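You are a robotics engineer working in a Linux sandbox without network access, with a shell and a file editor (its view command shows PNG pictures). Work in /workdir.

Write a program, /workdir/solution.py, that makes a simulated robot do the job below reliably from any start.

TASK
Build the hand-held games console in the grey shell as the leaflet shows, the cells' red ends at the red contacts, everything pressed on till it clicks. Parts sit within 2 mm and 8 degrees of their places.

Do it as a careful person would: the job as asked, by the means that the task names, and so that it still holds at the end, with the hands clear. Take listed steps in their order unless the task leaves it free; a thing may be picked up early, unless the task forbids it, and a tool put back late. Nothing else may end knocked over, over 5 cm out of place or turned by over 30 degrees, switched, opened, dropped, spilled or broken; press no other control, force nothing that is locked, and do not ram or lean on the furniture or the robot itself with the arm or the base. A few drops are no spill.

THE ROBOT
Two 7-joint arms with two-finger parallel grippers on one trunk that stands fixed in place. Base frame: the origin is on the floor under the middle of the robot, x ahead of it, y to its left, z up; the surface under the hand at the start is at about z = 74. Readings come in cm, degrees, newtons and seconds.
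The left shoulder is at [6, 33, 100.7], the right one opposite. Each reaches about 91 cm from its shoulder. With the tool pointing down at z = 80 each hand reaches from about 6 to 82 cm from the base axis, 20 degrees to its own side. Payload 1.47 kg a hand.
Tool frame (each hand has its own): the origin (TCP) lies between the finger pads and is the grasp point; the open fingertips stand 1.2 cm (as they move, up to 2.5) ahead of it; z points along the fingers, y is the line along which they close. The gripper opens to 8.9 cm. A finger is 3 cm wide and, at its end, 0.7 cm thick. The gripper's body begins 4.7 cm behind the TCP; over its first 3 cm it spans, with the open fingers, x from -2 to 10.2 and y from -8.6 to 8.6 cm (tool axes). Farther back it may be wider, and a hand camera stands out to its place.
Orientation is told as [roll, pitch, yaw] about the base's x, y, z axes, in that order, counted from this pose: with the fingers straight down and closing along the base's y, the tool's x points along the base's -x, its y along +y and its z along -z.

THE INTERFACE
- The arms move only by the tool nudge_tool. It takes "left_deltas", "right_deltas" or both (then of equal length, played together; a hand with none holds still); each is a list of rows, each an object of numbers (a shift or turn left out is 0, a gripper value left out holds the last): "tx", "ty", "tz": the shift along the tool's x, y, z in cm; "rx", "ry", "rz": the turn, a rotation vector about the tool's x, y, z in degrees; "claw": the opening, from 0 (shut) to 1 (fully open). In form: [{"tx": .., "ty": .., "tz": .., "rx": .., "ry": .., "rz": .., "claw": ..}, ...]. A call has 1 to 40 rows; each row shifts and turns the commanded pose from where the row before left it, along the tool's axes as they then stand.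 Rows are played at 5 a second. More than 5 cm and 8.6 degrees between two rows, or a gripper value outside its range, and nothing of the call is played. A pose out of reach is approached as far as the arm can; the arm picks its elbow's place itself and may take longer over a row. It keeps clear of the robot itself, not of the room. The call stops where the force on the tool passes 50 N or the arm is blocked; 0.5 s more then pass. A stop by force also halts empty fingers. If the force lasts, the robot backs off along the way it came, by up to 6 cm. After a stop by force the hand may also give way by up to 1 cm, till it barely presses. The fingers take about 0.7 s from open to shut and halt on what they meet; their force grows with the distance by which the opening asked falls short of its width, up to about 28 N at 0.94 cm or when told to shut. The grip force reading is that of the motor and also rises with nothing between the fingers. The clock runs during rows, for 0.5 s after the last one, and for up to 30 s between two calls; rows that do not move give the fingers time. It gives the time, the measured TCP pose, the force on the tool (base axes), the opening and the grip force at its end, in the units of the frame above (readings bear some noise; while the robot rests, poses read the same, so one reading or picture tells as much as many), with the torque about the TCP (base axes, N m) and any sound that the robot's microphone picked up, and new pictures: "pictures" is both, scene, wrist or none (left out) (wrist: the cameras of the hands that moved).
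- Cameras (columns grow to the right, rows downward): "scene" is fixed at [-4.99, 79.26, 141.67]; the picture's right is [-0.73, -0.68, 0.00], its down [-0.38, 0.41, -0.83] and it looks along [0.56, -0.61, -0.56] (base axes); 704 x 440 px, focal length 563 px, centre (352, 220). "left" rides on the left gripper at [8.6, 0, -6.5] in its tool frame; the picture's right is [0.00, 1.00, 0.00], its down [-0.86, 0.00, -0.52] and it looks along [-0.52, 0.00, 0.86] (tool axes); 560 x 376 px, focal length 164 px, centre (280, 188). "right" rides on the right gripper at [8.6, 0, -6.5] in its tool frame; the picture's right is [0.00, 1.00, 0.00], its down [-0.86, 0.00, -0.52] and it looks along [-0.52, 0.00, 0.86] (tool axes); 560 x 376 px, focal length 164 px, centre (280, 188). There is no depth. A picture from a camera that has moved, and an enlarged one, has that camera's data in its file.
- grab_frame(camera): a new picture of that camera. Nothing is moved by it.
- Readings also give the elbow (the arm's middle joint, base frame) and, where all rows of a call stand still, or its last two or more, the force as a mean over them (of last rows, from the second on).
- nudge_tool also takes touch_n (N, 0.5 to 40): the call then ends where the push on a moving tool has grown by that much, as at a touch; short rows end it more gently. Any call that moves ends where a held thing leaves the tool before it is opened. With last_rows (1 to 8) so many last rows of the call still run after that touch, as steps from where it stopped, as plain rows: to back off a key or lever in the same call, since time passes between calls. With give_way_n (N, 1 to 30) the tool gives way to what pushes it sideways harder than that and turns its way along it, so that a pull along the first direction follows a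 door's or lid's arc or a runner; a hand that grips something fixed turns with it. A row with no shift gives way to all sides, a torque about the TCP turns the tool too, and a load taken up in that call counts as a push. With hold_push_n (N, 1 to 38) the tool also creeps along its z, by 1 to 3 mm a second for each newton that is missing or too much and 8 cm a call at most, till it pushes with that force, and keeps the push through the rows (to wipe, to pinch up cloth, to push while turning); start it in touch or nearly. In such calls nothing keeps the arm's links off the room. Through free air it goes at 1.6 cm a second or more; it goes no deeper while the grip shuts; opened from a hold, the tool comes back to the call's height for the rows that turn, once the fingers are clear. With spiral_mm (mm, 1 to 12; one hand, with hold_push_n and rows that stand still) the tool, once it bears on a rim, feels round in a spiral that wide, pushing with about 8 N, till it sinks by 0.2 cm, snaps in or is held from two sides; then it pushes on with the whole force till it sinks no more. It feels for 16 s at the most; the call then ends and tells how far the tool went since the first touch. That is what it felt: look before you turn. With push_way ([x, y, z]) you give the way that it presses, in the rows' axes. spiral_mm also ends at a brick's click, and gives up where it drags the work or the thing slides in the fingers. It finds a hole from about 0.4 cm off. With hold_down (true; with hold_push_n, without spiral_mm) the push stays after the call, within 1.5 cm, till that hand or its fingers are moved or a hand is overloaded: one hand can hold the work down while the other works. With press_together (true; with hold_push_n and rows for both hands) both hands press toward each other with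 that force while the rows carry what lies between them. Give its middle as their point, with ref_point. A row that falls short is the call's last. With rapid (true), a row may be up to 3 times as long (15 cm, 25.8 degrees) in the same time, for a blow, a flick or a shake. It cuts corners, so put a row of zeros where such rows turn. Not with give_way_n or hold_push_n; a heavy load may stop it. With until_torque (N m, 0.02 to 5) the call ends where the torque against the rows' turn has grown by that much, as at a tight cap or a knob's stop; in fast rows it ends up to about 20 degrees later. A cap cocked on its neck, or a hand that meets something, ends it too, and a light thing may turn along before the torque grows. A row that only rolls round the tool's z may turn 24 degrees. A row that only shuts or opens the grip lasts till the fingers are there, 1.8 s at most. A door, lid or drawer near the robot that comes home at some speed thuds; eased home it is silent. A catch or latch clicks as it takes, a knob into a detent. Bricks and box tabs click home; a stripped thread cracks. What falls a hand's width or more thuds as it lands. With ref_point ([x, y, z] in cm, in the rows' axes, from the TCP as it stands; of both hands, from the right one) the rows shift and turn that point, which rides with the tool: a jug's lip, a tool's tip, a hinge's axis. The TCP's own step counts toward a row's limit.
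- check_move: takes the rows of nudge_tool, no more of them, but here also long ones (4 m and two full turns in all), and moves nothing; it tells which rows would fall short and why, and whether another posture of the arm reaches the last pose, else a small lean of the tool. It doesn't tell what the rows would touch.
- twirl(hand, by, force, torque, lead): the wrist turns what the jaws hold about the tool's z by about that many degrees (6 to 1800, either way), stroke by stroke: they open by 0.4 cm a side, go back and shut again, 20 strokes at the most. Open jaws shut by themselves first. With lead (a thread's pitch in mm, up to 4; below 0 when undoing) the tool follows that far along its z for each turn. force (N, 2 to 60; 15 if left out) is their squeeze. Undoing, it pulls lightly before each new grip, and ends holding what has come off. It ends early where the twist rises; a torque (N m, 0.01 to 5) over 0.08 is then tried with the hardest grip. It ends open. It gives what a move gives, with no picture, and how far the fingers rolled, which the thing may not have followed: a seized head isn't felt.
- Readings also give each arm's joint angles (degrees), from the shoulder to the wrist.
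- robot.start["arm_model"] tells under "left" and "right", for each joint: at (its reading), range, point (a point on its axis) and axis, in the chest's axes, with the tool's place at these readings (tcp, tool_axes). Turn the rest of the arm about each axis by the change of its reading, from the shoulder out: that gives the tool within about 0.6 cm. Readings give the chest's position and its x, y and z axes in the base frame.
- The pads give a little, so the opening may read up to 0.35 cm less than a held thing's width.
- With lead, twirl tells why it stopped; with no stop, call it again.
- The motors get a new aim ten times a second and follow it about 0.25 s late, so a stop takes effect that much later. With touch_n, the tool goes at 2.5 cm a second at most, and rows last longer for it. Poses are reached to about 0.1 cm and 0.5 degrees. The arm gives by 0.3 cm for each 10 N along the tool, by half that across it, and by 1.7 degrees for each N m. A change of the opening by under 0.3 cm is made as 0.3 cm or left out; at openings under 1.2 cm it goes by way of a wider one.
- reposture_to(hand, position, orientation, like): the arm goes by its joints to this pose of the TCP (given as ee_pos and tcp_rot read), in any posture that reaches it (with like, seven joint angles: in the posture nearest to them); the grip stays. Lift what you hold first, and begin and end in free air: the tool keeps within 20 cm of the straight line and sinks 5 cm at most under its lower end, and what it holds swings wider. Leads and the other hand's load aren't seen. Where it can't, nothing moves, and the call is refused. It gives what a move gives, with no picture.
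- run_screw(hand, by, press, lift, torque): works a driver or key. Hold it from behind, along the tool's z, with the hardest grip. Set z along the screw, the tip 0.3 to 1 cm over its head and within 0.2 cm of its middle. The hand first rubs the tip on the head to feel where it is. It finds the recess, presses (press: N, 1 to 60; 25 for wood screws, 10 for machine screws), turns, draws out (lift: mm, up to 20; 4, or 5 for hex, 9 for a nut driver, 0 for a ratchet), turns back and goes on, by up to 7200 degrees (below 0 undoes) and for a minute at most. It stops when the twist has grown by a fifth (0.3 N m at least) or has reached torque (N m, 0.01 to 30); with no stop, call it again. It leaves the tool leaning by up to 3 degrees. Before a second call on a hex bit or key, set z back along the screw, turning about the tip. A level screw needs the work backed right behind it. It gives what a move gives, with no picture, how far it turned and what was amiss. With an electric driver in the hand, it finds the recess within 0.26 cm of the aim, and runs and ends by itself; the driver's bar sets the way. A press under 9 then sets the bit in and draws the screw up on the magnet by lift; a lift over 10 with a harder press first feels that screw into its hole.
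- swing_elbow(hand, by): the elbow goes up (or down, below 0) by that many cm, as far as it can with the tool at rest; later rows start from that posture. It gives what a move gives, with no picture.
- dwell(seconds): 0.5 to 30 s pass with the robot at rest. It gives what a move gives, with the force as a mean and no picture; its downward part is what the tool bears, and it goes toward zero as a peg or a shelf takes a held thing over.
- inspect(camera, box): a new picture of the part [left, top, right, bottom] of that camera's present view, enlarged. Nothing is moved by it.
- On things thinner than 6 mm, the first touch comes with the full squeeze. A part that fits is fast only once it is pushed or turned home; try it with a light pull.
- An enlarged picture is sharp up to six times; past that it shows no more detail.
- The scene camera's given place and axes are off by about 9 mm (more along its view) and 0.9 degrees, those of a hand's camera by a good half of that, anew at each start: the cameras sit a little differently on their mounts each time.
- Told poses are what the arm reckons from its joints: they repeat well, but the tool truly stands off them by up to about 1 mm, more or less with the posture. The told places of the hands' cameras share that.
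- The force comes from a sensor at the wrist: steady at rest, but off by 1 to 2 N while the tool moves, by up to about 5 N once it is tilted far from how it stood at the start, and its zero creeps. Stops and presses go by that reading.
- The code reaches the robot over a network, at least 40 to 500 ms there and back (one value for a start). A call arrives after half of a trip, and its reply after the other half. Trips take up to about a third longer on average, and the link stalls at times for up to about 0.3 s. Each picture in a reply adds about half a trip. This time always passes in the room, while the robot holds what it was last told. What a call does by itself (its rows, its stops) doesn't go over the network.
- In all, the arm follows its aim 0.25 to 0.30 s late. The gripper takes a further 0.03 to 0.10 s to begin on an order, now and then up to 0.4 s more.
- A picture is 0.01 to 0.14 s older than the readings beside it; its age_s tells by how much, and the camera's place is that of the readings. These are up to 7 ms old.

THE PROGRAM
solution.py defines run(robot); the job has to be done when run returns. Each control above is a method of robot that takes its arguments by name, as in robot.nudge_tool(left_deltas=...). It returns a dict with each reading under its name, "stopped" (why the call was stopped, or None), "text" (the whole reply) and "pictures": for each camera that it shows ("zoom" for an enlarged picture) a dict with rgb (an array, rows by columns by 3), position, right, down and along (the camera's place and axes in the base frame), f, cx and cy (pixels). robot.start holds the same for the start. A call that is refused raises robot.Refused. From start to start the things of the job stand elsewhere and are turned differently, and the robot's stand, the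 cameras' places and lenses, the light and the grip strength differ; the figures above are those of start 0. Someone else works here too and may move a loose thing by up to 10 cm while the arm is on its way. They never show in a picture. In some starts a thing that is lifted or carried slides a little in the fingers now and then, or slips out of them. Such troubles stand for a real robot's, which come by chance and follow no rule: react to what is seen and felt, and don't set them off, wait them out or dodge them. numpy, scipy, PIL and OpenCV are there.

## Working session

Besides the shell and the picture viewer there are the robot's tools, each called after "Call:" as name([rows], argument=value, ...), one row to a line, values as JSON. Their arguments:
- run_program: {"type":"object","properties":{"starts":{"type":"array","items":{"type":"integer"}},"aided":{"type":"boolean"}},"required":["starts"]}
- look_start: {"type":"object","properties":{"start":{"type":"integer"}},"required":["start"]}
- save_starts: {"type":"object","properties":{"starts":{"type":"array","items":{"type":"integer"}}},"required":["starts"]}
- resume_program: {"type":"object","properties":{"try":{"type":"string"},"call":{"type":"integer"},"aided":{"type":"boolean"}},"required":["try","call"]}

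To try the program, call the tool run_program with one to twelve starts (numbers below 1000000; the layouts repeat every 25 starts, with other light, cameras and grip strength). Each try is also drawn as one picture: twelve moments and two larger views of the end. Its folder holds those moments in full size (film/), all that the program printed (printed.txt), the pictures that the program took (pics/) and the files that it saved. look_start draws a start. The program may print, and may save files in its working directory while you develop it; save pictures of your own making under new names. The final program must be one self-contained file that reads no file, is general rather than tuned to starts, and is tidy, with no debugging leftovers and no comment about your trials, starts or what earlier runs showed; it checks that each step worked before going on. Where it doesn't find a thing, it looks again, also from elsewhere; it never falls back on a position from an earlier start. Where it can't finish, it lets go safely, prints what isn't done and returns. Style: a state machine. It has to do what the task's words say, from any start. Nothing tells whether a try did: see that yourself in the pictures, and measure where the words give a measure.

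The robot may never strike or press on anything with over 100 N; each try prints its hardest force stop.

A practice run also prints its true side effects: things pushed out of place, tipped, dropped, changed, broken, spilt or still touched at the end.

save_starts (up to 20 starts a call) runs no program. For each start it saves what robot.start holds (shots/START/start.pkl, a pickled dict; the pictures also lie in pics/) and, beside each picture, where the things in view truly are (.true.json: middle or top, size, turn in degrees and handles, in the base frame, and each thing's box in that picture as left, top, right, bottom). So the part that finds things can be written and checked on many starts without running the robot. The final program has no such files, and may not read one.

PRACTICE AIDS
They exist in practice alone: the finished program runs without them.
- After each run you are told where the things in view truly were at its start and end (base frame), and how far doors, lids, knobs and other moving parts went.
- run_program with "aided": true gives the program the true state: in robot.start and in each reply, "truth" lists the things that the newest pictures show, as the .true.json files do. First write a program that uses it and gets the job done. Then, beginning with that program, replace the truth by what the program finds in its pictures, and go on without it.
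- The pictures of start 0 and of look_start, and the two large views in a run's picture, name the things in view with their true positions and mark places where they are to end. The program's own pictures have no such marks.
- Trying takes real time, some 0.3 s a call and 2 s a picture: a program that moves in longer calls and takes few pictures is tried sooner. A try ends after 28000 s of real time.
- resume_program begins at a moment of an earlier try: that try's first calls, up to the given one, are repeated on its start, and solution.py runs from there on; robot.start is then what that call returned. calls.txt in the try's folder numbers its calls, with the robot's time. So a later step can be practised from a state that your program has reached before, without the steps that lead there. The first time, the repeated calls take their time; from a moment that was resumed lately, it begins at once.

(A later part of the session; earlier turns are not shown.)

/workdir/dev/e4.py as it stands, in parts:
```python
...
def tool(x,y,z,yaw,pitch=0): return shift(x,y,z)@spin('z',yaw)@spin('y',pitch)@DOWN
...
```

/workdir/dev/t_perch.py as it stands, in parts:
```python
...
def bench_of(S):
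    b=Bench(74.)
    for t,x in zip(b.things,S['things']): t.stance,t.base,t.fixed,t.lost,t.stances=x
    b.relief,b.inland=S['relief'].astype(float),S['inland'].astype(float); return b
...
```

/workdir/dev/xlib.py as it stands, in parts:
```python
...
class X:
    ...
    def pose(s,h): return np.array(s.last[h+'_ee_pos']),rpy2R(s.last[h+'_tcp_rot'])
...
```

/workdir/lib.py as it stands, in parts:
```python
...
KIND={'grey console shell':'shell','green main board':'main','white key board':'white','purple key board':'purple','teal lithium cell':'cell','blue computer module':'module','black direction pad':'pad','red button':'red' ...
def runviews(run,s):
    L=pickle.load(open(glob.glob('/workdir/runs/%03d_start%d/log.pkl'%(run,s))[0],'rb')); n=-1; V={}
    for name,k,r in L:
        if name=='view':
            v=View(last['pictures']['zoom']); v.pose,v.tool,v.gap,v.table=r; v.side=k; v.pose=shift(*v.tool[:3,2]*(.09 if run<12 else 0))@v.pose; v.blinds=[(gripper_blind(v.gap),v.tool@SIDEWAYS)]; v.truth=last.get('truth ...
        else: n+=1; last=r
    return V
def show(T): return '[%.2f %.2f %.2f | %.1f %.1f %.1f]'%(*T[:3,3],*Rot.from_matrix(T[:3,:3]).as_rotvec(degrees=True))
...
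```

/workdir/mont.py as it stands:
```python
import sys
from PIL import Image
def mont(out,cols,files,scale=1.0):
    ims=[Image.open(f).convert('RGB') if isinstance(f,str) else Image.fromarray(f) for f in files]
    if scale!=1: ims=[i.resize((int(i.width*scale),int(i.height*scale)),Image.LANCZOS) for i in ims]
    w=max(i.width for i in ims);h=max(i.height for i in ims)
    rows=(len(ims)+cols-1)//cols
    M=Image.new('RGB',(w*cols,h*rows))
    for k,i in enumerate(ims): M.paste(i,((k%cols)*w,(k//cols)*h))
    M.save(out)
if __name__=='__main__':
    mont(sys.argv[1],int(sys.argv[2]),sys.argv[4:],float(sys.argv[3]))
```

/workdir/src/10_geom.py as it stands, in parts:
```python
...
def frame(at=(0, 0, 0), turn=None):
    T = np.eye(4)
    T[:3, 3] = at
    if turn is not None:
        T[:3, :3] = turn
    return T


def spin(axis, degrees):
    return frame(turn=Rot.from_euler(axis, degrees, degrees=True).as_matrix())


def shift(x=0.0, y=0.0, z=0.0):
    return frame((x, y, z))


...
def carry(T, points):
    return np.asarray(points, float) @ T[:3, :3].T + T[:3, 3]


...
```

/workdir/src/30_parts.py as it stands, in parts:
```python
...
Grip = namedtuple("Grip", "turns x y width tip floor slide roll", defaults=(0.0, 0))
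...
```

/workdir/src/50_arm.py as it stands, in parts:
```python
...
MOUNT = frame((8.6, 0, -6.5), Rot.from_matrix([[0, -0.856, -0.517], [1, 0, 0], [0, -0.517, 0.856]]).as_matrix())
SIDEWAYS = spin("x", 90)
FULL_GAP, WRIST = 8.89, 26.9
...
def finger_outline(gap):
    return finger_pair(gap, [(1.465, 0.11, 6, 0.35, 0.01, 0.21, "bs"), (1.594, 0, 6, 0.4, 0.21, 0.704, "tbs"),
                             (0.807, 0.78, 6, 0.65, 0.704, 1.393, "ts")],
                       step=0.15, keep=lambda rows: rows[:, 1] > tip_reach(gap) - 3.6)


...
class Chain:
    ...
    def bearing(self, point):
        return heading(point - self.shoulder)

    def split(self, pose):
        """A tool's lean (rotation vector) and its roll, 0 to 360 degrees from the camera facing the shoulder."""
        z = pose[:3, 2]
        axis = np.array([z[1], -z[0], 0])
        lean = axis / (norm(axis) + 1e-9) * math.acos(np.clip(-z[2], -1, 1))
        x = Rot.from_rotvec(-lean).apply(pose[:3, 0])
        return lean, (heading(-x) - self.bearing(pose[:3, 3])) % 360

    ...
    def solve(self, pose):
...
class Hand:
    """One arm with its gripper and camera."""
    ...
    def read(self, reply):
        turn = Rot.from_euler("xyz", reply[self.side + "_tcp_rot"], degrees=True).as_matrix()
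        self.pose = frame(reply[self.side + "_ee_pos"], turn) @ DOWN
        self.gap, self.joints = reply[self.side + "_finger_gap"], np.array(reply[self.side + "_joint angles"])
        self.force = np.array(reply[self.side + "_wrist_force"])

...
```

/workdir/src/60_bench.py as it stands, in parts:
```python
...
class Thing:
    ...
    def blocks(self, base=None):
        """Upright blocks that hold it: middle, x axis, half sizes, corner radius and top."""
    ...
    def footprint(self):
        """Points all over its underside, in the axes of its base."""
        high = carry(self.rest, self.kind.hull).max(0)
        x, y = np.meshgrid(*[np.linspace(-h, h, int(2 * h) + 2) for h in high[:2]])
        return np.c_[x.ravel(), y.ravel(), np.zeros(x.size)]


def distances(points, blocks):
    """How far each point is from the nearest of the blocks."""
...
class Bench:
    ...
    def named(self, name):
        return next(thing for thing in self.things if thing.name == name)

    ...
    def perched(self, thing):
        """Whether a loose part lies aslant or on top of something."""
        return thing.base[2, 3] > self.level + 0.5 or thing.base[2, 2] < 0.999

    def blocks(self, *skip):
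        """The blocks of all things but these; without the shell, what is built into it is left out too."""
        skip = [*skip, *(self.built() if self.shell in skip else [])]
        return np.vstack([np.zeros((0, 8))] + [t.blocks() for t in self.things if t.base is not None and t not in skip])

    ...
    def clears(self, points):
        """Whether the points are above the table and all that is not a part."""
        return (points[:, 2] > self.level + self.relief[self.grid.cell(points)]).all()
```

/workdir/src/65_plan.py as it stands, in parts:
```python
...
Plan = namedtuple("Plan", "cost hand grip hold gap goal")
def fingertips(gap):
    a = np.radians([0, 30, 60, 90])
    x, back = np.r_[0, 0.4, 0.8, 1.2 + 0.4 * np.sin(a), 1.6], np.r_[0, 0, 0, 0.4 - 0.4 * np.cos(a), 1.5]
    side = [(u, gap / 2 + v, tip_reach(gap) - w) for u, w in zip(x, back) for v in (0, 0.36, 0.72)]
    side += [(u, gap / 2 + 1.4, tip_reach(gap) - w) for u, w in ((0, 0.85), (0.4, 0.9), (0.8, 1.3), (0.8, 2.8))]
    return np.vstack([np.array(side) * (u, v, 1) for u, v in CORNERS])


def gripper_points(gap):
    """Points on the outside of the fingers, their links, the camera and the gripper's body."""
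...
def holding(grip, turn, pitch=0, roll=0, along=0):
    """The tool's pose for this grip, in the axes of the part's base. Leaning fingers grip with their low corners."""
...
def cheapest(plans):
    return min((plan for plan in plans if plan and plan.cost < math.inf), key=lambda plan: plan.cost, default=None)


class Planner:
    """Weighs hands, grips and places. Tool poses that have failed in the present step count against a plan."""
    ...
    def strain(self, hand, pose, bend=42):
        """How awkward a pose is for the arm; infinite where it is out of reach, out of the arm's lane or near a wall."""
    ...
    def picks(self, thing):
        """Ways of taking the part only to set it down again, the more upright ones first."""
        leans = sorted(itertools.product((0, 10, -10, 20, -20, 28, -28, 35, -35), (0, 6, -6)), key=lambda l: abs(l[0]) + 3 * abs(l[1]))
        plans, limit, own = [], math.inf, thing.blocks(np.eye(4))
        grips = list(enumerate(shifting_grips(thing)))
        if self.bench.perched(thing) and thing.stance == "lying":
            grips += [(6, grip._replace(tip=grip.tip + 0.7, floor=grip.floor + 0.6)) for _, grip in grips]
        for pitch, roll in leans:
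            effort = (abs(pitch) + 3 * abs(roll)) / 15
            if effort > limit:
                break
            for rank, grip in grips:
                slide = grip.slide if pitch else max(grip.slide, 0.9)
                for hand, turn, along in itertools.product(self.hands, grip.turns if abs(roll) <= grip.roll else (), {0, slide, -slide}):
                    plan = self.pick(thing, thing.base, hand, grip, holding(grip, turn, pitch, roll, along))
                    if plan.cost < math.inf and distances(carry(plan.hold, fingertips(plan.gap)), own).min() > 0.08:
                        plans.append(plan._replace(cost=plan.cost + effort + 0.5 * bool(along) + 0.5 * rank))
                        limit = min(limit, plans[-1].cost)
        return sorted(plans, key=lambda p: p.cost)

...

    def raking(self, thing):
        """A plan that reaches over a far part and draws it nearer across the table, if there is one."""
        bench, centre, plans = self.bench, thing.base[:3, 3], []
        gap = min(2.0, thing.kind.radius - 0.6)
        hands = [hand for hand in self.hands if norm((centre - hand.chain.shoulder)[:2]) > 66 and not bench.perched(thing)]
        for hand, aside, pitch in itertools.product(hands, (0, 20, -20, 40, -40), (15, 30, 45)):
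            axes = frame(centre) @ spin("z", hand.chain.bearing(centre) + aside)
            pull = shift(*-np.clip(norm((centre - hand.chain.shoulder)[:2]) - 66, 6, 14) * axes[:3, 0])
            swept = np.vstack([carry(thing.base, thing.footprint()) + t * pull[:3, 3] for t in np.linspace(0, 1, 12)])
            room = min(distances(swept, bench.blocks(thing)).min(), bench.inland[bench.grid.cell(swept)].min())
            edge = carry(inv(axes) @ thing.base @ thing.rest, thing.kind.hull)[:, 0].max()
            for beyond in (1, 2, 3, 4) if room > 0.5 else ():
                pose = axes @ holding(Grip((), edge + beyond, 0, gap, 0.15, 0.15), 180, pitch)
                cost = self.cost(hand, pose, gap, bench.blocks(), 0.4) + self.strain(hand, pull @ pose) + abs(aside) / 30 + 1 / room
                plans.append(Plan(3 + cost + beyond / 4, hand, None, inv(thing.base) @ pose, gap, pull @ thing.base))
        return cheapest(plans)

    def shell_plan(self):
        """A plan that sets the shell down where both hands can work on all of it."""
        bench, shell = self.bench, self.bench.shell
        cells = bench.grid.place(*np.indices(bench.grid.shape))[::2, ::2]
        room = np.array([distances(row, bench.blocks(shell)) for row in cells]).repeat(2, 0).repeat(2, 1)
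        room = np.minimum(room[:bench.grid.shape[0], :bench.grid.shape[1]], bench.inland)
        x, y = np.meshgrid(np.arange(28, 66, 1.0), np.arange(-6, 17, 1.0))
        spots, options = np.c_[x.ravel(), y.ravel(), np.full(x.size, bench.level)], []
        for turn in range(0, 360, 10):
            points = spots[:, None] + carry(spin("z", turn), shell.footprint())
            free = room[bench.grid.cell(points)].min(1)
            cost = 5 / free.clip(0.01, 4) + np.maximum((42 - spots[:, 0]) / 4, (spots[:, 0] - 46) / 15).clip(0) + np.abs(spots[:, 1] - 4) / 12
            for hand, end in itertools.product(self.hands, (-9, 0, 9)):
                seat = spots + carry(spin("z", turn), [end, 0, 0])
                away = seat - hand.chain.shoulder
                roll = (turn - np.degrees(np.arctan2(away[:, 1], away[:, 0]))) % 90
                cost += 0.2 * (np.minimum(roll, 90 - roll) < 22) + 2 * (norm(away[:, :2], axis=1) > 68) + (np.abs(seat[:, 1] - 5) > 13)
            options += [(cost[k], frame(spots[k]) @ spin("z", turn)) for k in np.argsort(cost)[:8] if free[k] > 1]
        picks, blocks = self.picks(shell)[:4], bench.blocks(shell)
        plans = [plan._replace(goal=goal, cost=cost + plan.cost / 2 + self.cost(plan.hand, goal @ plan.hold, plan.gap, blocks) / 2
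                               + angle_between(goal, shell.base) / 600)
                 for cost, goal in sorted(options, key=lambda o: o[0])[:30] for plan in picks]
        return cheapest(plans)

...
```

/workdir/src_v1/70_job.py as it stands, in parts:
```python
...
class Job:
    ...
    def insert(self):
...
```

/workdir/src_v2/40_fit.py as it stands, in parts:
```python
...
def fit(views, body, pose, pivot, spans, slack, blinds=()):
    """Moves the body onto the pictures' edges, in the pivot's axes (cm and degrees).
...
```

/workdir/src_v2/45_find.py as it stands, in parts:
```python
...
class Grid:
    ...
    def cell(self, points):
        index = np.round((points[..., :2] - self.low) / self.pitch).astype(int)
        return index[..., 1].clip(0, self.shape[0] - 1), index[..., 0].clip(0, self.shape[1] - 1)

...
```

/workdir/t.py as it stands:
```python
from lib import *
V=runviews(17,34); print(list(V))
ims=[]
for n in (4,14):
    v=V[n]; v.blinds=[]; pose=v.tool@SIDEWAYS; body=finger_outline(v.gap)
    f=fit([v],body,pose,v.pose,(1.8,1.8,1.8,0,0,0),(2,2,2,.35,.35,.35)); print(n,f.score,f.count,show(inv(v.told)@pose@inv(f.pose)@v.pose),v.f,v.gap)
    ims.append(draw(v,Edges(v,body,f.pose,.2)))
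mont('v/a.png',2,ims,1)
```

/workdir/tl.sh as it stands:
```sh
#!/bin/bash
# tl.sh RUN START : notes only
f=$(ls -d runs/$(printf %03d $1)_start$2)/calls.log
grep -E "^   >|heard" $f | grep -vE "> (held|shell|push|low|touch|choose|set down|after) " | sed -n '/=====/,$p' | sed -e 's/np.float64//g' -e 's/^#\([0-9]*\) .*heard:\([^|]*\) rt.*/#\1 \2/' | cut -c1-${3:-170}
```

View /workdir/v/a.png

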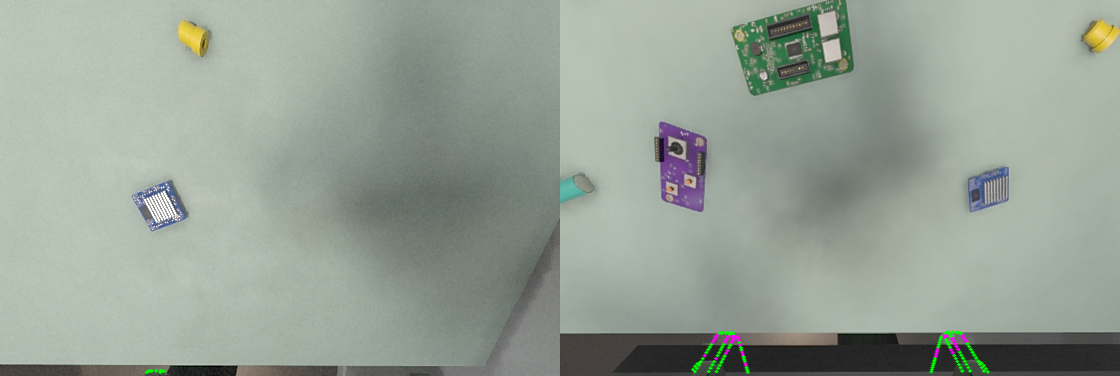

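```bash
cd /workdir; sed -i 's/for n in (4,14)/for n in (3,12)/' t.py; python t.py
```

```text
[3, 4, 5, 7, 9, 12, 13, 14, 16, 18, 20, 22, 24, 27, 31, 33, 36, 40, 42, 45, 49, 51, 54, 56, 58, 61, 63, 65, 67, 69, 71, 73, 75]
3 0.7152512374821248 277 [-0.36 0.27 -0.27 | -0.1 0.1 -0.4] 296.3 8.87
12 0.5003670518191143 278 [-0.05 0.23 -0.53 | -0.0 -0.0 0.0] 296.3 8.87
```

View /workdir/v/a.png

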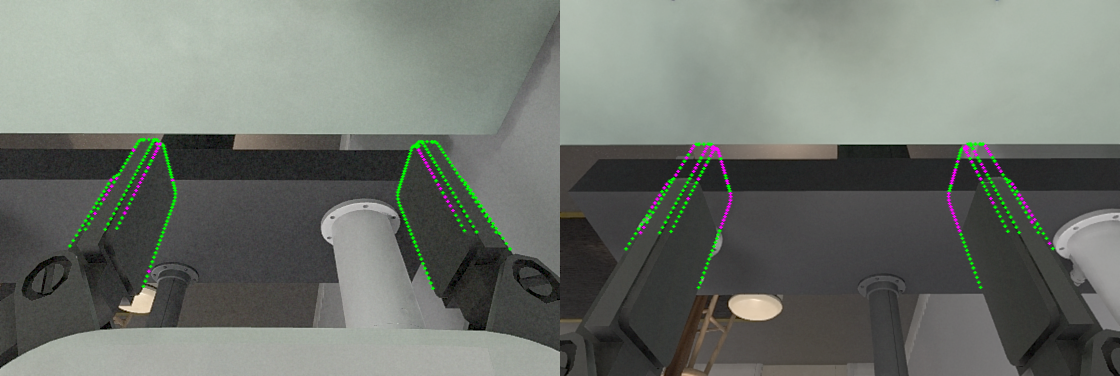

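```bash
cd /workdir; cat > t.py <<'E'
from lib import *
for run in (17,16,14):
  for d in sorted(glob.glob('runs/%03d_start*'%run)):
    s=int(d.split('start')[1]); V=runviews(run,s); o=[]
    for n,v in V.items():
        if abs(v.f-296.3)>.2 or n>30: continue
        v.blinds=[]; pose=v.tool@SIDEWAYS; body=finger_outline(v.gap); v.pose=v.tool@MOUNT
        f=fit([v],body,pose,v.pose,(1.8,1.8,1.8,0,0,0),(2,2,2,.35,.35,.35)); o.append('%s %.2f %s'%(v.side[0],f.score,show(inv(v.pose)@pose@inv(f.pose)@v.pose)))
    print(s,*o)
E
python t.py; ./tl.sh 17 32
```

```text
25 r 0.72 [0.36 0.09 -0.32 | -0.0 0.5 0.2] l 0.74 [-0.41 -0.49 -0.63 | -0.1 -0.1 0.2]
27 r 0.72 [0.62 -0.48 -0.86 | 0.0 0.1 0.1] l 0.82 [0.24 0.20 -0.35 | 0.1 0.1 0.4]
28 r 0.71 [0.05 -0.08 -0.77 | -0.0 -0.1 0.1] l 0.71 [0.45 0.14 -0.09 | 0.0 0.2 0.1]
29 r 0.79 [0.17 -0.14 -0.68 | -0.1 0.1 -0.0] l 0.78 [0.10 0.26 -0.77 | 0.1 -0.1 -0.3]
31 r 0.80 [0.47 -0.56 -0.22 | -0.0 0.3 -0.1] l 0.64 [0.19 -0.07 -0.67 | 0.0 0.2 -0.0]
32 r 0.76 [-0.17 -0.36 -0.53 | 0.0 -0.2 0.2] l 0.71 [0.18 -0.10 0.44 | 0.0 -0.4 -0.4]
34 r 0.72 [-0.32 0.29 -0.30 | -0.1 0.1 -0.4] l 0.50 [0.02 0.12 -0.55 | -0.0 -0.0 0.0]
35 r 0.67 [-0.17 0.20 -0.73 | -0.1 0.1 -0.1] l 0.58 [0.21 0.03 -0.07 | -0.1 -0.2 -0.0]
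36 r 0.79 [0.24 0.32 -0.48 | -0.2 -0.2 0.0] l 0.80 [0.28 -0.01 -0.15 | -0.1 -0.4 -0.2]
51 r 0.81 [0.12 -0.38 -1.08 | 0.1 -0.2 0.1] l 0.86 [-0.37 0.54 -0.95 | 0.1 0.1 0.2]
26 r 0.82 [0.06 -0.13 -0.61 | -0.2 -0.4 -0.1] l 0.77 [0.11 -0.38 -0.20 | -0.1 0.3 0.0]
27 r 0.71 [0.60 -0.49 -0.84 | 0.0 0.1 -0.0] l 0.84 [0.24 0.20 -0.35 | 0.1 0.1 0.4]
30 r 0.83 [-0.20 0.16 -0.25 | 0.1 0.2 0.3] l 0.74 [-0.30 -0.14 -0.97 | 0.1 0.4 -0.1]
33 r 0.76 [0.24 -0.38 -0.45 | 0.1 -0.0 -0.2] l 0.42 [0.67 -0.85 1.51 | -0.0 0.1 -0.1] l 0.49 [0.69 -0.72 1.29 | -0.0 -0.0 -0.1] l 0.73 [0.65 0.14 -0.16 | 0.0 0.3 -0.1]
10 r 0.75 [-0.21 -0.78 0.68 | 0.0 0.0 -0.5] l 0.78 [0.41 0.08 0.81 | -0.2 -0.0 -0.0]
11 r 0.78 [-0.17 -0.05 -0.24 | -0.0 0.0 0.1] l 0.79 [0.04 -0.29 -0.33 | 0.1 -0.1 -0.1]
4 r 0.80 [-0.11 0.21 -0.11 | 0.0 0.0 0.0] l 0.78 [0.27 0.15 -0.12 | 0.1 -0.0 -0.2]
7 r 0.68 [0.30 0.29 -0.28 | 0.1 -0.2 -0.3] l 0.81 [-0.07 -0.37 0.28 | 0.0 0.3 0.1]
   > ===== shell right
   > relocate shell [('u', 0.84, 0.66), ('u', 0.67, 0.51), ('u', 0.84, 0.66)] [0.07 0.13 0.00 | 0.0 0.0 -0.0]
   > weight shell 1.1
   > ===== left cell seat left 0.7
   > relocate cell [('l', 0.77, 0.83), ('l', 0.38, 0.76), ('l', 0.77, 0.83)] [0.23 -0.04 -0.00 | 0.0 0.0 0.4]
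   > weight cell 0.4
#60  snap
   > ===== right cell seat left 0.7
   > relocate cell [('l', 0.75, 0.77), ('l', 0.37, 0.69), ('l', 0.75, 0.77)] [-0.15 -0.13 -0.00 | -0.0 0.0 -0.4]
   > weight cell 0.4
#81  snap
   > ===== main board seat left 0.7
   > relocate main [('u', 0.82, 0.79), ('u', 0.57, 0.7), ('u', 0.82, 0.79)] [0.00 0.00 -0.00 | 0.0 -0.0 0.4]
   > weight main 0.3
   > ===== computer module seat right 1.0
   > relocate module [('u', 0.88, 0.71), ('u', 0.69, 0.59), ('u', 0.88, 0.71)] [-0.13 0.05 0.00 | -0.0 0.0 -0.2]
   > weight module 1.0
#122  snap
   > ===== white key board seat left 1.1
   > relocate white [('u', 0.87, 0.7), ('u', 0.48, 0.39), ('u', 0.87, 0.7)] [-0.09 0.19 0.00 | -0.0 -0.0 0.1]
   > weight white 0.4
   > ===== purple key board stage right 2.9
   > relocate purple [('u', 0.04, 0.05), ('u', 0.04, 0.04)] [-0.31 0.20 -0.00 | -0.0 -0.0 2.6]
   > search level purple False upright [88.34 -22.44 74.00 | -0.0 0.0 159.5]
   > search purple False upright [88.34 -22.44 74.00 | -0.0 0.0 159.5]
   > MAKE ROOM
   > ===== shell right
   > relocate shell [('u', 0.82, 0.61), ('u', 0.59, 0.37), ('u', 0.82, 0.61)] [-0.28 0.12 0.00 | 0.0 0.0 -0.1]
   > weight shell 3.1
   > search level purple False upright [88.34 -22.41 74.00 | 0.0 0.0 159.3]
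   > search purple False upright [88.34 -22.41 74.00 | 0.0 0.0 159.3]
   > MAKE ROOM
```

```bash
cd /workdir; cat dev/t_perch.py | head -20; cat > t.py <<'E'
from lib import *
V=runviews(17,32); ns=list(V); print(ns[-12:])
S=pickle.load(open('runs/017_start32/states.pkl','rb')); print(list(S))
st=S[list(S)[-1]]
from PIL import Image
film=sorted(glob.glob('runs/017_start32/film/*.png'))
mont('v/a.png',2,[V[ns[-1]].rgb,V[ns[-2]].rgb,np.array(Image.open(film[-1]).convert('RGB')),cv2.applyColorMap((st['relief'].astype('f')*8).astype('u1').T[::-1,::-1].copy(),2)],1)
E
python t.py
```

```text
from lib import *
import re
def cases(run,s):
    V=runviews(run,s); S=pickle.load(open('runs/%03d_start%d/states.pkl'%(run,s),'rb')); lines=open('runs/%03d_start%d/calls.log'%(run,s)).read().split('\n')
    ins=[]; state=None; out=[]
    for i,l in enumerate(lines):
        w=l.split()
        if l.startswith('#') and len(w)>2 and w[2]=='inspe': ins.append(int(w[0][1:]))
        if l.startswith('   > choose at'): state=int(w[3])
        if l.startswith('   > search level') and w[3]!='shell':
            out.append((S[state],w[3],[V[n] for n in ins[-2:]],[x for x in lines[i+1:i+5] if 'TRUTH' in x],state))
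    return out
def bench_of(S):
    b=Bench(74.)
    for t,x in zip(b.things,S['things']): t.stance,t.base,t.fixed,t.lost,t.stances=x
    b.relief,b.inland=S['relief'].astype(float),S['inland'].astype(float); return b
if __name__=='__main__':
  for a in sys.argv[1:]:
    run,s=map(int,a.split(':'))
    for S,name,views,truth,n in cases(run,s):
[115, 117, 129, 136, 138, 146, 151, 155, 157, 160, 173, 175]
[24, 39, 61, 82, 103, 125, 146, 151, 157, 169, 175]
```

View /workdir/v/a.png

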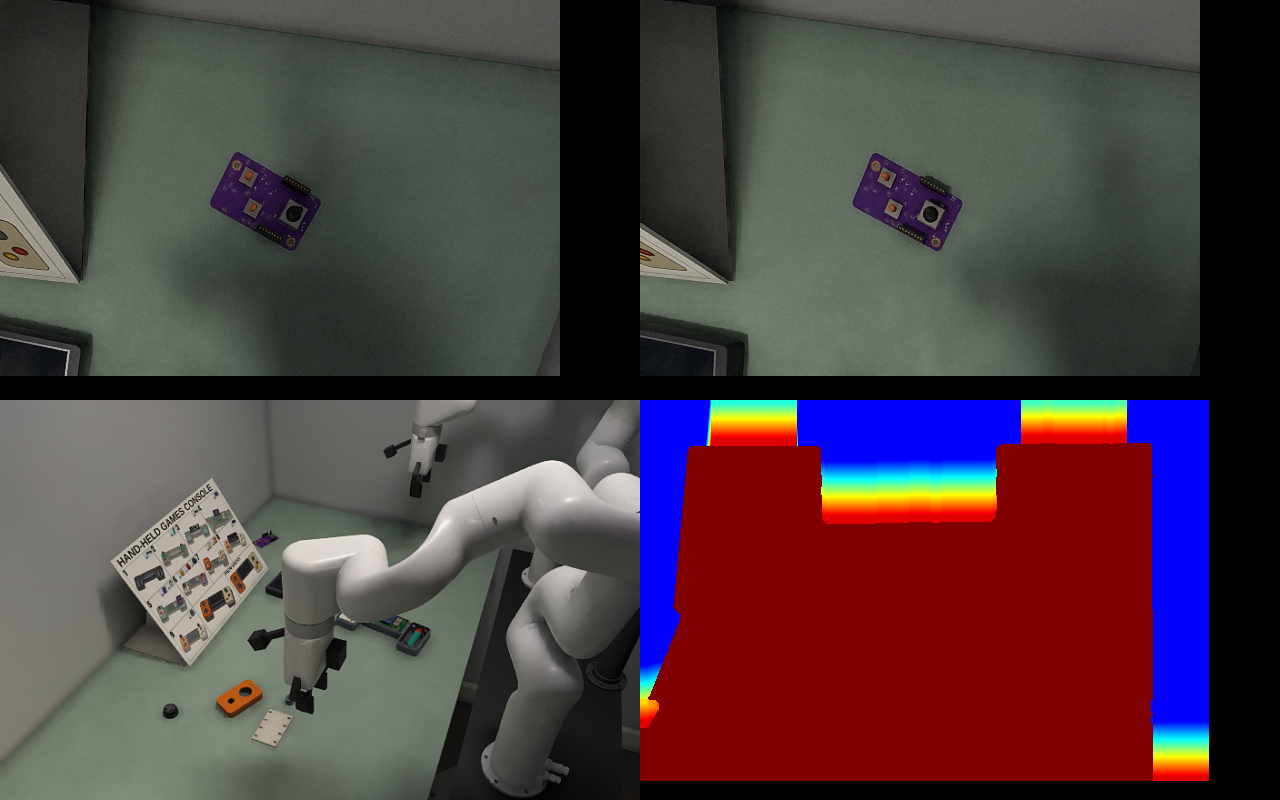

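```bash
cd /workdir; sed -n '/^Grip/,$p' src/30_parts.py; cat > t.py <<'E'
from lib import *
sys.path.insert(0,'dev'); from t_perch import bench_of
S=pickle.load(open('runs/017_start32/states.pkl','rb'))
L=pickle.load(open('runs/017_start32/log.pkl','rb'))
class R: start=L[0][2]
hands=[Hand(R,'right'),Hand(R,'left')]
b=bench_of(S[157]); P=Planner(b,hands); thing=b.named('purple'); print(show(thing.base))
print('picks',len(P.picks(thing)))
hand=hands[0]; centre=thing.base[:3,3]; gap=min(2.0,thing.kind.radius-.6)
for aside,pitch in itertools.product((0,20,-20),(15,30,45)):
    axes = frame(centre) @ spin("z", hand.chain.bearing(centre) + aside)
    pull = shift(*-np.clip(norm((centre - hand.chain.shoulder)[:2]) - 66, 6, 14) * axes[:3, 0])
    swept = np.vstack([carry(thing.base, thing.footprint()) + t * pull[:3, 3] for t in np.linspace(0, 1, 12)])
    room = (distances(swept, b.blocks(thing)).min(), b.inland[b.grid.cell(swept)].min())
    edge = carry(inv(axes) @ thing.base @ thing.rest, thing.kind.hull)[:, 0].max()
    for beyond in (1,2,3):
        pose = axes @ holding(Grip((), edge + beyond, 0, gap, 0.15, 0.15), 180, pitch)
        pts=carry(pose,gripper_points(gap))
        print(aside,pitch,beyond,np.round(room,1),'free %.2f'%distances(pts,b.blocks()).min(),b.clears(pts),'reach %.1f'%norm(pose[:3, 3] - WRIST * pose[:3, 2] - hand.chain.shoulder),hand.chain.solve(pose),P.strain(hand,pose))
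E
python t.py
```

```text
Grip = namedtuple("Grip", "turns x y width tip floor slide roll", defaults=(0.0, 0))
ALONG_Y, ALONG_X, ANY_WAY = (0, 180), (90, 270), tuple(range(0, 360, 15))
GRIPS = dict(
    shell=Grip(ALONG_Y, 0, 1.7, 5.8, 0.8, 0.3, 2.0, 6), cell=Grip(ALONG_Y, 0, 0, 1.82, 0.52, 0.15, 1.0, 6),
    main=Grip(ALONG_Y, -0.2, 0, 3.44, 0.3, 0.22, 0.4), module=Grip(ALONG_Y, 0.2, 0, 2.2, 0.8, 0.74),
    white=Grip(ALONG_X, 0, 1.2, 4.28, 0.42, 0.22), purple=Grip(ALONG_X, 0, 1.2, 4.28, 0.42, 0.22),
    yellow=Grip(ANY_WAY, 0, 0, 1.3, 0.8, 0.3), red=Grip(ANY_WAY, 0, 0, 1.3, 0.8, 0.3), pad=Grip(ANY_WAY, 0, 0, 2.7, 0.78, 0.3),
    orange=Grip(ALONG_X, 0, 0, 5.6, 0.6, 0.15, 2.0, 6), cream=Grip(ALONG_X, 0, 0, 5.6, 0.6, 0.15, 2.0, 6),
    screen=Grip(ALONG_Y, 0, 0, 5.8, 0.6, 0.15, 2.5, 6), cap=Grip(ANY_WAY, 0, 0, 1.9, 0.55, 0.2))

# Grips for a part that is only moved or tipped over, where there are others than the grip that seats it.
LYING_BUTTON = [Grip(ALONG_Y, -0.45, 0, 1.55, 0.2, 0.12), Grip(ALONG_X, 0, 0, 1.95, 0.2, 0.12)]
INVERTED_BUTTON = [Grip(ANY_WAY, 0, 0, 1.55, 0.8, 0.7)]
KEY_BOARD = [GRIPS["white"], Grip(ALONG_Y, 0, 2.2, 1.6, 0.42, 0.25)]
SHIFTING_GRIPS = {
    ("yellow", "lying"): LYING_BUTTON, ("yellow", "inverted"): INVERTED_BUTTON,
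    ("red", "lying"): LYING_BUTTON, ("red", "inverted"): INVERTED_BUTTON,
    ("cap", "lying"): [Grip(ALONG_Y, -0.1, 0, 1.95, 0.2, 0.12), Grip(ALONG_X, 0, 0, 1.64, 0.2, 0.12)],
    ("cap", "inverted"): [Grip(ANY_WAY, 0, 0, 1.95, 0.2, 0.15)],
    ("pad", "lying"): [Grip(ALONG_Y, -0.3, 0, 3.18, 0.6, 0.3)], ("pad", "inverted"): [Grip(ANY_WAY, 0, 0, 3.18, 0.8, 0.7)],
    ("cell", "lying"): [GRIPS["cell"], Grip(ALONG_X, 0, 0, 6.49, 0.3, 0.15)],
    ("main", "upright"): [GRIPS["main"], *(Grip(ALONG_X, 1.0, y, 5.63, 0.3, 0.22) for y in (1.15, -1.15))],
    ("white", "upright"): KEY_BOARD, ("purple", "upright"): KEY_BOARD,
    ("module", "upright"): [Grip(ALONG_Y, 0, 0, 3.6, 0.15, 0.1), Grip(ALONG_X, 0, 0, 4.0, 0.15, 0.1), GRIPS["module"]]}

# The leaflet's steps: what goes in, on which part, where on that part, how far above its seat it first meets something,
# and whether it clicks home (the boards only rest on their pins).
Step = namedtuple("Step", "title kind parent seat entry clicks")
STEPS = [
    Step("left cell", "cell", "shell", shift(-8.5, 0, 0.28) @ spin("z", 90), 2.4, True),
    Step("right cell", "cell", "shell", shift(8.5, 0, 0.28) @ spin("z", 90), 2.4, True),
    Step("main board", "main", "shell", shift(0, 1.7, 2.3), 0.5, False),
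    Step("computer module", "module", "main", shift(0, 0, 0.25), 0.5, True),
    Step("white key board", "white", "shell", shift(-8.5, 0, 2.3), 0.5, False),
    Step("purple key board", "purple", "shell", shift(8.5, 0, 2.3), 0.5, False),
    Step("yellow button", "yellow", "purple", shift(-0.9, -2.1, 0.45), 0.6, True),
    Step("red button", "red", "purple", shift(0.9, -0.7, 0.45), 0.6, True),
    Step("direction pad", "pad", "white", shift(0, -1.6, 0.45), 0.6, True),
    Step("orange grip cover", "orange", "shell", shift(-8.5, 0, 2.3), 2.7, True),
    Step("cream grip cover", "cream", "shell", shift(8.5, 0, 2.3), 2.7, True),
    Step("screen cover", "screen", "shell", shift(0, 1.7, 2.3), 1.9, True),
    Step("left thumb cap", "cap", "white", shift(0, 2.2, 1.95), 0.7, True),
    Step("right thumb cap", "cap", "purple", shift(0, 2.2, 1.95), 0.7, True)]
[88.34 -22.44 74.00 | -0.0 0.0 159.5]
picks 0
0 15 1 [0.5 8.2] free 0.21 True reach 80.6 None inf
0 15 2 [0.5 8.2] free 1.01 True reach 81.6 None inf
0 15 3 [0.5 8.2] free 1.97 True reach 82.6 None inf
0 30 1 [0.5 8.2] free 0.46 True reach 73.8 None inf
0 30 2 [0.5 8.2] free 1.37 True reach 74.8 None inf
0 30 3 [0.5 8.2] free 2.31 True reach 75.8 None inf
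0 45 1 [0.5 8.2] free 0.67 True reach 68.0 None inf
0 45 2 [0.5 8.2] free 1.61 True reach 69.0 None inf
0 45 3 [0.5 8.2] free 1.82 True reach 70.0 None inf
20 15 1 [4.  8.2] free 0.18 True reach 81.3 None inf
20 15 2 [4.  8.2] free 0.90 False reach 82.2 None inf
20 15 3 [4.  8.2] free 1.90 False reach 83.2 None inf
20 30 1 [4.  8.2] free 0.40 True reach 75.0 None inf
20 30 2 [4.  8.2] free 1.28 True reach 75.9 None inf
20 30 3 [4.  8.2] free 2.28 True reach 76.8 None inf
20 45 1 [4.  8.2] free 0.52 True reach 69.6 None inf
20 45 2 [4.  8.2] free 1.52 True reach 70.5 None inf
20 45 3 [4.  8.2] free 1.76 True reach 71.5 None inf
-20 15 1 [-0.9  8.2] free 0.21 True reach 79.9 None inf
-20 15 2 [-0.9  8.2] free 1.10 True reach 80.8 None inf
-20 15 3 [-0.9  8.2] free 2.09 True reach 81.7 None inf
-20 30 1 [-0.9  8.2] free 0.48 True reach 73.6 None inf
-20 30 2 [-0.9  8.2] free 1.36 True reach 74.5 None inf
-20 30 3 [-0.9  8.2] free 2.31 True reach 75.4 None inf
-20 45 1 [-0.9  8.2] free 0.39 True reach 68.2 [ 11.868  84.404 -12.     32.224 -18.549  23.715  42.18 ] inf
-20 45 2 [-0.9  8.2] free 1.38 True reach 69.1 None inf
-20 45 3 [-0.9  8.2] free 1.94 True reach 70.0 None inf
```

```bash
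cd /workdir; sed -n '1,/^Grip/p' src/30_parts.py; cat > dev/t_far.py <<'E'
from lib import *
sys.path.insert(0,'dev'); from t_perch import bench_of
S=pickle.load(open('runs/017_start32/states.pkl','rb'))
L=pickle.load(open('runs/017_start32/log.pkl','rb'))
class R: start=L[0][2]
hands=[Hand(R,'right'),Hand(R,'left')]
b=bench_of(S[157]); P=Planner(b,hands); b.relief[:]=0; b.inland[:]=20
for t in b.things: t.base=None
for name,stance in [(n,s) for n,s in (('cell','lying'),('main','upright'),('module','upright'),('purple','upright'),('red','lying'),('red','upright'),('pad','upright'),('orange','upright'),('screen','upright'),('cap','upright')) if n in sys.argv[1:] or not sys.argv[1:]]:
    t=b.named(name); t.stance=stance; t.fixed=None; o=''
    for d in (79,81,83,85,87):
        o+=' %d '%d
        for yaw in range(0,180,20):
            t.base=shift(*(hands[0].chain.shoulder[:2]+d*np.array([.985,.174])),74)@spin('z',yaw+10)
            o+='P' if P.picks(t) else 'r' if P.raking(t) else '.'
    print('%-7s'%name,stance[0],o,flush=True); t.base=None
E
time PYTHONPATH=. python dev/t_far.py
```

```text
# ---------------------------------------------------------------- the kit

def ring(x, y, r, z):
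    return rod(x, y, r, z, z, "t")


class Kind:
    """A sort of part: its shape, its colours (main colour first), the turn after which it looks the same (0: round),
    and the stances, besides upright, in which it can rest on a table, with their tilts."""

    def __init__(self, prisms, paint, turn=360, step=0.2, **tilts):
        self.body, self.turn = Body(prisms, step), turn
        self.paint = [(colours.split(), [corners(p) for p in patches]) for colours, patches in paint.items()]
        self.hull = np.vstack([corners(p) for p in prisms])
        self.height, self.radius = self.hull[:, 2].max(), norm(self.hull[:, :2], axis=1).max()
        self.stances = dict(upright=np.eye(4), **{stance: self.resting(spin("y", tilt)) for stance, tilt in tilts.items()})

    def resting(self, turn):
        points = carry(turn, self.hull)
        return frame(-np.r_[(points.min(0) + points.max(0))[:2] / 2, points[:, 2].min()]) @ turn

    def standing(self, pose):
        """The stance nearest to this pose, and the base on which the part then stands."""
        stance = min(self.stances, key=lambda name: abs(math.acos(self.stances[name][2, 2]) - math.acos(np.clip(pose[2, 2], -1, 1))))
        rolls = range(0, 360, 2) if stance == "lying" else [0]
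        return stance, max((pose @ spin("z", roll) @ inv(self.stances[stance]) for roll in rolls), key=lambda base: base[2, 2])

    def period(self, stance):
        return 360 if stance == "lying" else self.turn


def shell_kind():
    prisms, posts = [], [(4.2, 3.4), (-4.2, 3.4), (3.9, 0), (-3.9, 0)]
    prisms += [Prism(0, 1.7, 5.5, 2.9, 0.5, 0, 2.3, "tb", 0.4), Prism(0, 1.7, 5.26, 2.66, 0.26, 2.3, 2.6, "ti", 0.16)]
    for x in (-8.5, 8.5):
        prisms += [Prism(x, 0, 2.8, 4.6, 1, 0, 2.3, "tbs", 0.4), Prism(x, 0, 2.56, 4.36, 0.76, 2.3, 2.6, "ti", 0.16)]
        posts += [(x + 1.6, 3.3), (x - 1.6, 3.3), (x + 1.3, -3.3), (x - 1.3, -3.3)]
    floor = [Prism(x, 0, 0.4, 2.81, 0, 0.22, 0.22, "t") for x in (-8.5, 8.5)]
    return Kind(prisms + floor + [rod(x, y, 0.35, 0.3, 2.3, "t") for x, y in posts], {"dark": prisms}, step=0.3)


def key_board_kind(colour, side, switches):
    board, stick = Prism(0, 0, 2.2, 3.9, 0.4, 0, 0.15, "tb"), rod(0, 2.2, 0.24, 1.5, 2.55, "s")
    headers = [Prism(x, 1.4, 0.13, 1.09, 0, 0.15, 1) for x in (-2.01, 2.01)]
    box, ball = Prism(0, 2.2, 0.8, 0.8, 0, 0.15, 1.16, "tbs"), ring(0, 2.2, 0.58, 1.2)
    keys = [Prism(x, y, 0.57, 0.57, 0, 0.15, 0.45, "tb") for x, y in switches]
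    stems = [rod(x, y, 0.235, 0.5, 1, "s") for x, y in switches]
    holes = [ring(1.6 * side, 3.3, 0.19, 0.15), ring(-1.3 * side, -3.3, 0.19, 0.15)]
    return Kind([board, box, ball, stick, *headers, *keys, *stems, *holes],
                {colour: [board], "light dark cream orange red": [box, *keys], "dark cream yellow": [*headers, ball, stick]})


def main_board_kind():
    board, ports = Prism(0, 0, 4.8, 2.3, 0.4, 0, 0.15, "tb"), [Prism(3.1, y, 0.72, 0.66, 0, 0.15, 0.82, "tb") for y in (0.8, -0.8)]
    sockets = [Prism(0, 1.3, 1.81, 0.42, 0, 0.15, 0.74, "tbs"), Prism(-0.4, -1.3, 1.41, 0.42, 0, 0.15, 0.74, "tbs")]
    return Kind([board, *ports, *sockets, ring(-4.2, 1.7, 0.19, 0.15), ring(3.9, -1.7, 0.19, 0.15)],
                {"green": [board], "dark green cream yellow": sockets, "light dark": ports})


def module_kind():
    board, sink = Prism(0, 0, 2, 1.8, 0.2, 0.55, 0.68, "tb"), Prism(0.4, 0, 1.1, 1.1, 0, 0.68, 1.35)
    chip, fins = Prism(-1.39, 0, 0.4, 0.65, 0, 0.68, 0.78, "t"), sink._replace(z0=sink.z1)
    return Kind([board, sink, chip], {"blue": [board], "dark light": [chip], "light dark blue": [sink], "light dark": [fins]}, step=0.12)


def cover_kind(colour, *holes):
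    lid, holes = Prism(0, 0, 2.8, 4.6, 1, 0, 1.85, "tbs"), [ring(x, y, r, 1.85) for x, y, r in holes]
    return Kind([lid, *holes], {colour: [lid], "table dark green": holes})


def plain_kind(colour, prisms, **options):
    return Kind(prisms, {colour: prisms}, **options)


def button_kind(colour):
    prisms = [rod(0, 0, 0.775, 0, 0.635, "tbs"), rod(0, 0, 0.64, 0.635, 1.69), rod(0, 0, 0.5, 1.69, 1.88, "t"), ring(0, 0, 0.33, 0)]
    return plain_kind(colour, prisms, turn=0, step=0.1, lying=97, inverted=180)


def cell_kind():
    can, tip = rod(0, 0, 0.9, -3.23, 2.2, "tbs"), rod(0, 0, 0.91, 2.2, 3.18)
    kind = Kind([can, tip, ring(0, 0, 0.46, 3.26)], {"teal": [can], "red": [tip]}, turn=0, step=0.15, lying=90)
    del kind.stances["upright"]
    return kind


KINDS = dict(
    shell=shell_kind(), cell=cell_kind(), main=main_board_kind(), module=module_kind(),
    white=key_board_kind("light", -1, [(0, -1.6)]), purple=key_board_kind("purple", 1, [(0.9, -0.7), (-0.9, -2.1)]),
    yellow=button_kind("yellow"), red=button_kind("red"),
    pad=plain_kind("dark", [rod(0, 0, 1.59, 0, 0.63, "tbs"), rod(0, 0, 1.35, 0.63, 1.54), Prism(0, 0, 1.15, 0.385, 0, 1.55, 1.9, "t"),
                            Prism(0, 0, 0.385, 1.15, 0, 1.55, 1.9, "t")], turn=90, step=0.12, lying=104, inverted=180),
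    orange=cover_kind("orange", (0, 2.2, 0.725), (0, -1.6, 1.43)),
    cream=cover_kind("cream light", (0, 2.2, 0.725), (0.9, -0.7, 0.725), (-0.9, -2.1, 0.725)),
    screen=plain_kind("dark", [Prism(0, 0, 5.5, 2.9, 0.5, 0, 1.86, "tbs"), Prism(0, 0, 4.65, 2.42, 0, 1.88, 1.88, "t"),
                               Prism(0, 0, 4.48, 2.26, 0, 1.88, 1.88, "t")], turn=180),
    cap=plain_kind("dark", [rod(0, 0, 0.98, 0, 0.1, "b"), rod(0, 0, 0.95, 0.92, 1.52, "tbs"), rod(0, 0, 0.83, 1.52, 1.64, "t")],
                   turn=0, step=0.1, lying=90, inverted=180),
    rest=plain_kind("light teal red", [Prism(0, 0, 4.2, 2.8, 0, 0, 0.4, "tb")], turn=180))

# How a part is taken: turns of the hand (0 closes along y), middle and width of the grip, height of the fingertips,
# their least height when the hand leans, how far the grip may then be shifted along the part, and how far it may lean sideways.
Grip = namedtuple("Grip", "turns x y width tip floor slide roll", defaults=(0.0, 0))Traceback (most recent call last):
  File "/workdir/dev/t_far.py", line 1, in <module>
    from lib import *
  File "/workdir/lib.py", line 2, in <module>
    for f in sorted(glob.glob('/workdir/src/[0-8]*.py')): exec(compile(open(f).read(),f,'exec'))
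                                                          ~~~~^^^^^^^^^^^^^^^^^^^^^^^^^^^^^^^^^^
  File "/workdir/src/00_head.py", line 6, in <module>
    import cv2
ModuleNotFoundError: No module named 'cv2'

real	0m0.068s
user	0m0.056s
sys	0m0.009s
```

```bash
cd /workdir; echo $PYTHONPATH; sed -i '1i import sys; sys.path.insert(0,"/workdir")' dev/t_far.py; time python dev/t_far.py
```

```text
cell    l  79 PPPPPPPPP 81 PPPPPPPPP 83 PPP.PP.PP 85 PP......P 87 .........
main    u  79 PPPPPPPPP 81 PPPPPPPPP 83 PP..PPP.P 85 .....P... 87 .........
module  u  79 PPPPPPPPP 81 PP.PPPPPP 83 PP..PP..P 85 ......... 87 .........
purple  u  79 PPPPPPPPr 81 PPPPPPP.. 83 PP.PPPP.. 85 ....PP... 87 .........
red     l  79 PPPPPPPPP 81 PPPPPPP.P 83 PP..PP..P 85 ......... 87 .........
red     u  79 PPPPPPPPP 81 PPPPPPPPP 83 PPPPPPPPP 85 ......... 87 .........
pad     u  79 PPPPPPPPP 81 PPPPPPPPP 83 PPPPPPPPP 85 ......... 87 .........
orange  u  79 ..PPPPPP. 81 ..PPPPPP. 83 ...PPPP.. 85 ...PPPP.. 87 .........
screen  u  79 PPPP..PPP 81 PPP....PP 83 PPP....PP 85 PP......P 87 .........
cap     u  79 PPPPPPPPP 81 PPPPPPPPP 83 PPPPPPPPP 85 ......... 87 .........
real	3m10.490s
user	3m10.485s
sys	0m0.084s
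```

```bash
cd /workdir; cat > t.py <<'E'
from lib import *
for s in range(12):
    d=pickle.load(open('shots/%d/start.pkl'%s,'rb')); T={}
    for f in glob.glob('shots/%d/pics/*.true.json'%s):
        j=json.load(open(f)); j=j if isinstance(j,list) else j.get('things',j)
        for t in j: T[t['name'],round(t['centre'][0])]=t
    sh=[np.array(d['arm_model'][h]['point'][0])+d['chest position'] for h in ('left','right')]
    o=sorted([(round(min(norm((np.array(t['centre'])-p)[:2]) for p in sh),1),KIND[t['name']],round(norm(t['centre'][:2]))) for t in T.values() if t['name'] in KIND],reverse=True)
    print(s,[(float(a),b,c) for a,b,c in o[:4]])
E
python t.py
```

```text
0 [(69.0, 'screen', 73), (63.3, 'cream', 77), (62.6, 'pad', 82), (62.3, 'shell', 62)]
1 [(78.8, 'main', 95), (65.6, 'shell', 65), (65.4, 'cap', 78), (60.5, 'cream', 68)]
2 [(76.8, 'orange', 89), (75.1, 'module', 85), (68.7, 'pad', 82), (68.3, 'shell', 69)]
3 [(81.0, 'yellow', 80), (79.1, 'cap', 95), (74.0, 'cap', 80), (70.3, 'pad', 87)]
4 [(78.6, 'screen', 78), (76.5, 'orange', 93), (72.4, 'white', 82), (69.5, 'cream', 73)]
5 [(72.0, 'screen', 70), (67.9, 'yellow', 70), (66.0, 'orange', 86), (64.7, 'red', 66)]
6 [(79.1, 'cream', 84), (77.7, 'module', 78), (77.2, 'orange', 94), (72.6, 'main', 79)]
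7 [(79.3, 'purple', 86), (73.1, 'screen', 73), (71.2, 'pad', 89), (68.6, 'main', 76)]
8 [(78.4, 'orange', 93), (76.4, 'cap', 83), (72.7, 'cap', 73), (72.2, 'white', 74)]
9 [(84.5, 'orange', 99), (75.4, 'cream', 79), (73.3, 'cap', 81), (72.0, 'screen', 74)]
10 [(76.5, 'orange', 97), (75.2, 'cream', 84), (73.5, 'cap', 76), (71.8, 'main', 84)]
11 [(80.8, 'orange', 97), (71.1, 'pad', 92), (69.7, 'yellow', 72), (65.5, 'purple', 66)]
```

```bash
cd /workdir; cat dev/ed.py; cat dev/full.py; grep -l " rake " runs/*/calls.log; python - <<'E'
import sys; sys.path.insert(0,'dev')
from ed import sub
s=open('src/65_plan.py').read()
a=s.index('    def raking(self, thing):'); b=s.index('    def shell_plan(self):')
s=s[:a]+'''    def raking(self, thing):
        """A plan that hooks the fingertips behind a far part, or behind something on it, and draws it nearer, if there is one."""
        bench, centre, radius, plans = self.bench, thing.base[:3, 3], thing.kind.radius, []
        gap, own = min(2.0, radius - 0.6), thing.blocks()
        hands = [hand for hand in self.hands if norm((centre - hand.chain.shoulder)[:2]) > 66 and not bench.perched(thing)]
        for hand, aside, length in itertools.product(hands, (0, 20, -20, 40, -40), (12, 6)):
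            axes = frame(centre) @ spin("z", hand.chain.bearing(centre) + aside)
            pull = shift(*-length * axes[:3, 0])
            swept = np.vstack([carry(thing.base, thing.footprint()) + t * pull[:3, 3] for t in np.linspace(0.2, 1, 10)])
            room = min(distances(swept, bench.blocks(thing)).min(), bench.inland[bench.grid.cell(swept)].min())
            for pitch, height, side in itertools.product((20, 35, 45, 55) if room > 0.5 else (), (0.4, 1.0), (0, 0.5, -0.5)):
                for along in np.arange(0, radius + 3, 0.5):
                    pose = axes @ holding(Grip((), along, side * radius, gap, height, height), 180, pitch)
                    tips = carry(pose, fingertips(gap))
                    if distances(tips, own).min() > 0.5 and distances(tips - 1.5 * axes[:3, 0], own).min() < -0.2:
                        cost = self.cost(hand, pose, gap, bench.blocks(), 0.3) + self.strain(hand, pull @ pose) + 1 / room
                        cost += 3 + abs(aside) / 30 + pitch / 40 + height + 4 * abs(side) + 9 / length
                        plans.append(Plan(cost, hand, None, inv(thing.base) @ pose, gap, pull @ thing.base))
                        break
        return cheapest(plans)

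'''+s[b:]
s=s.replace("(0, 10, -10, 20, -20, 28, -28, 35, -35)","(0, 10, -10, 20, -20, 28, -28, 35, -35, 45, 54)")
open('src/65_plan.py','w').write(s)
E
sed -i 's/for d in (79,81,83,85,87)/for d in (80,83,85,87)/' dev/t_far.py; (python dev/t_far.py cell main module purple > /tmp/a & python dev/t_far.py red orange screen cap > /tmp/b; wait); cat /tmp/a /tmp/b
```

```text
def sub(f,a,b,n=1):
    f='/workdir/src/'+f if not f.startswith('/') else f
    s=open(f).read(); assert s.count(a)>=1,(f,a); open(f,'w').write(s.replace(a,b) if n==0 else s.replace(a,b,n))
def go(robot): Job(robot).run()
runs/014_start10/calls.log
runs/014_start7/calls.log
runs/017_start27/calls.log
cell    l  80 PPPPPPPPP 83 PPPPPPPPP 85 PP...P.PP 87 P.......P
main    u  80 PPPPPPPPP 83 PPrPPPPPP 85 .P.P.PP.P 87 .........
module  u  80 PPPPPPPPP 83 PPrPPPPPP 85 .P.P.P..P 87 .........
purple  u  80 PPPPPPPPr 83 PPPPPPP.. 85 .P.PPPP.. 87 ....P....
red     l  80 PPPPPPPPP 83 PPrPPPPPP 85 .P.P.P..P 87 .........
red     u  80 PPPPPPPPP 83 PPPPPPPPP 85 PPPPPPPPP 87 .........
orange  u  80 rrPPPPPPr 83 ..PPPPPP. 85 ...PPPP.. 87 ...PPP...
screen  u  80 PPPPrrPPP 83 PPP....PP 85 PPP....PP 87 PP......P
cap     u  80 PPPPPPPPP 83 PPPPPPPPP 85 PPPPPPPPP 87 .........
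```

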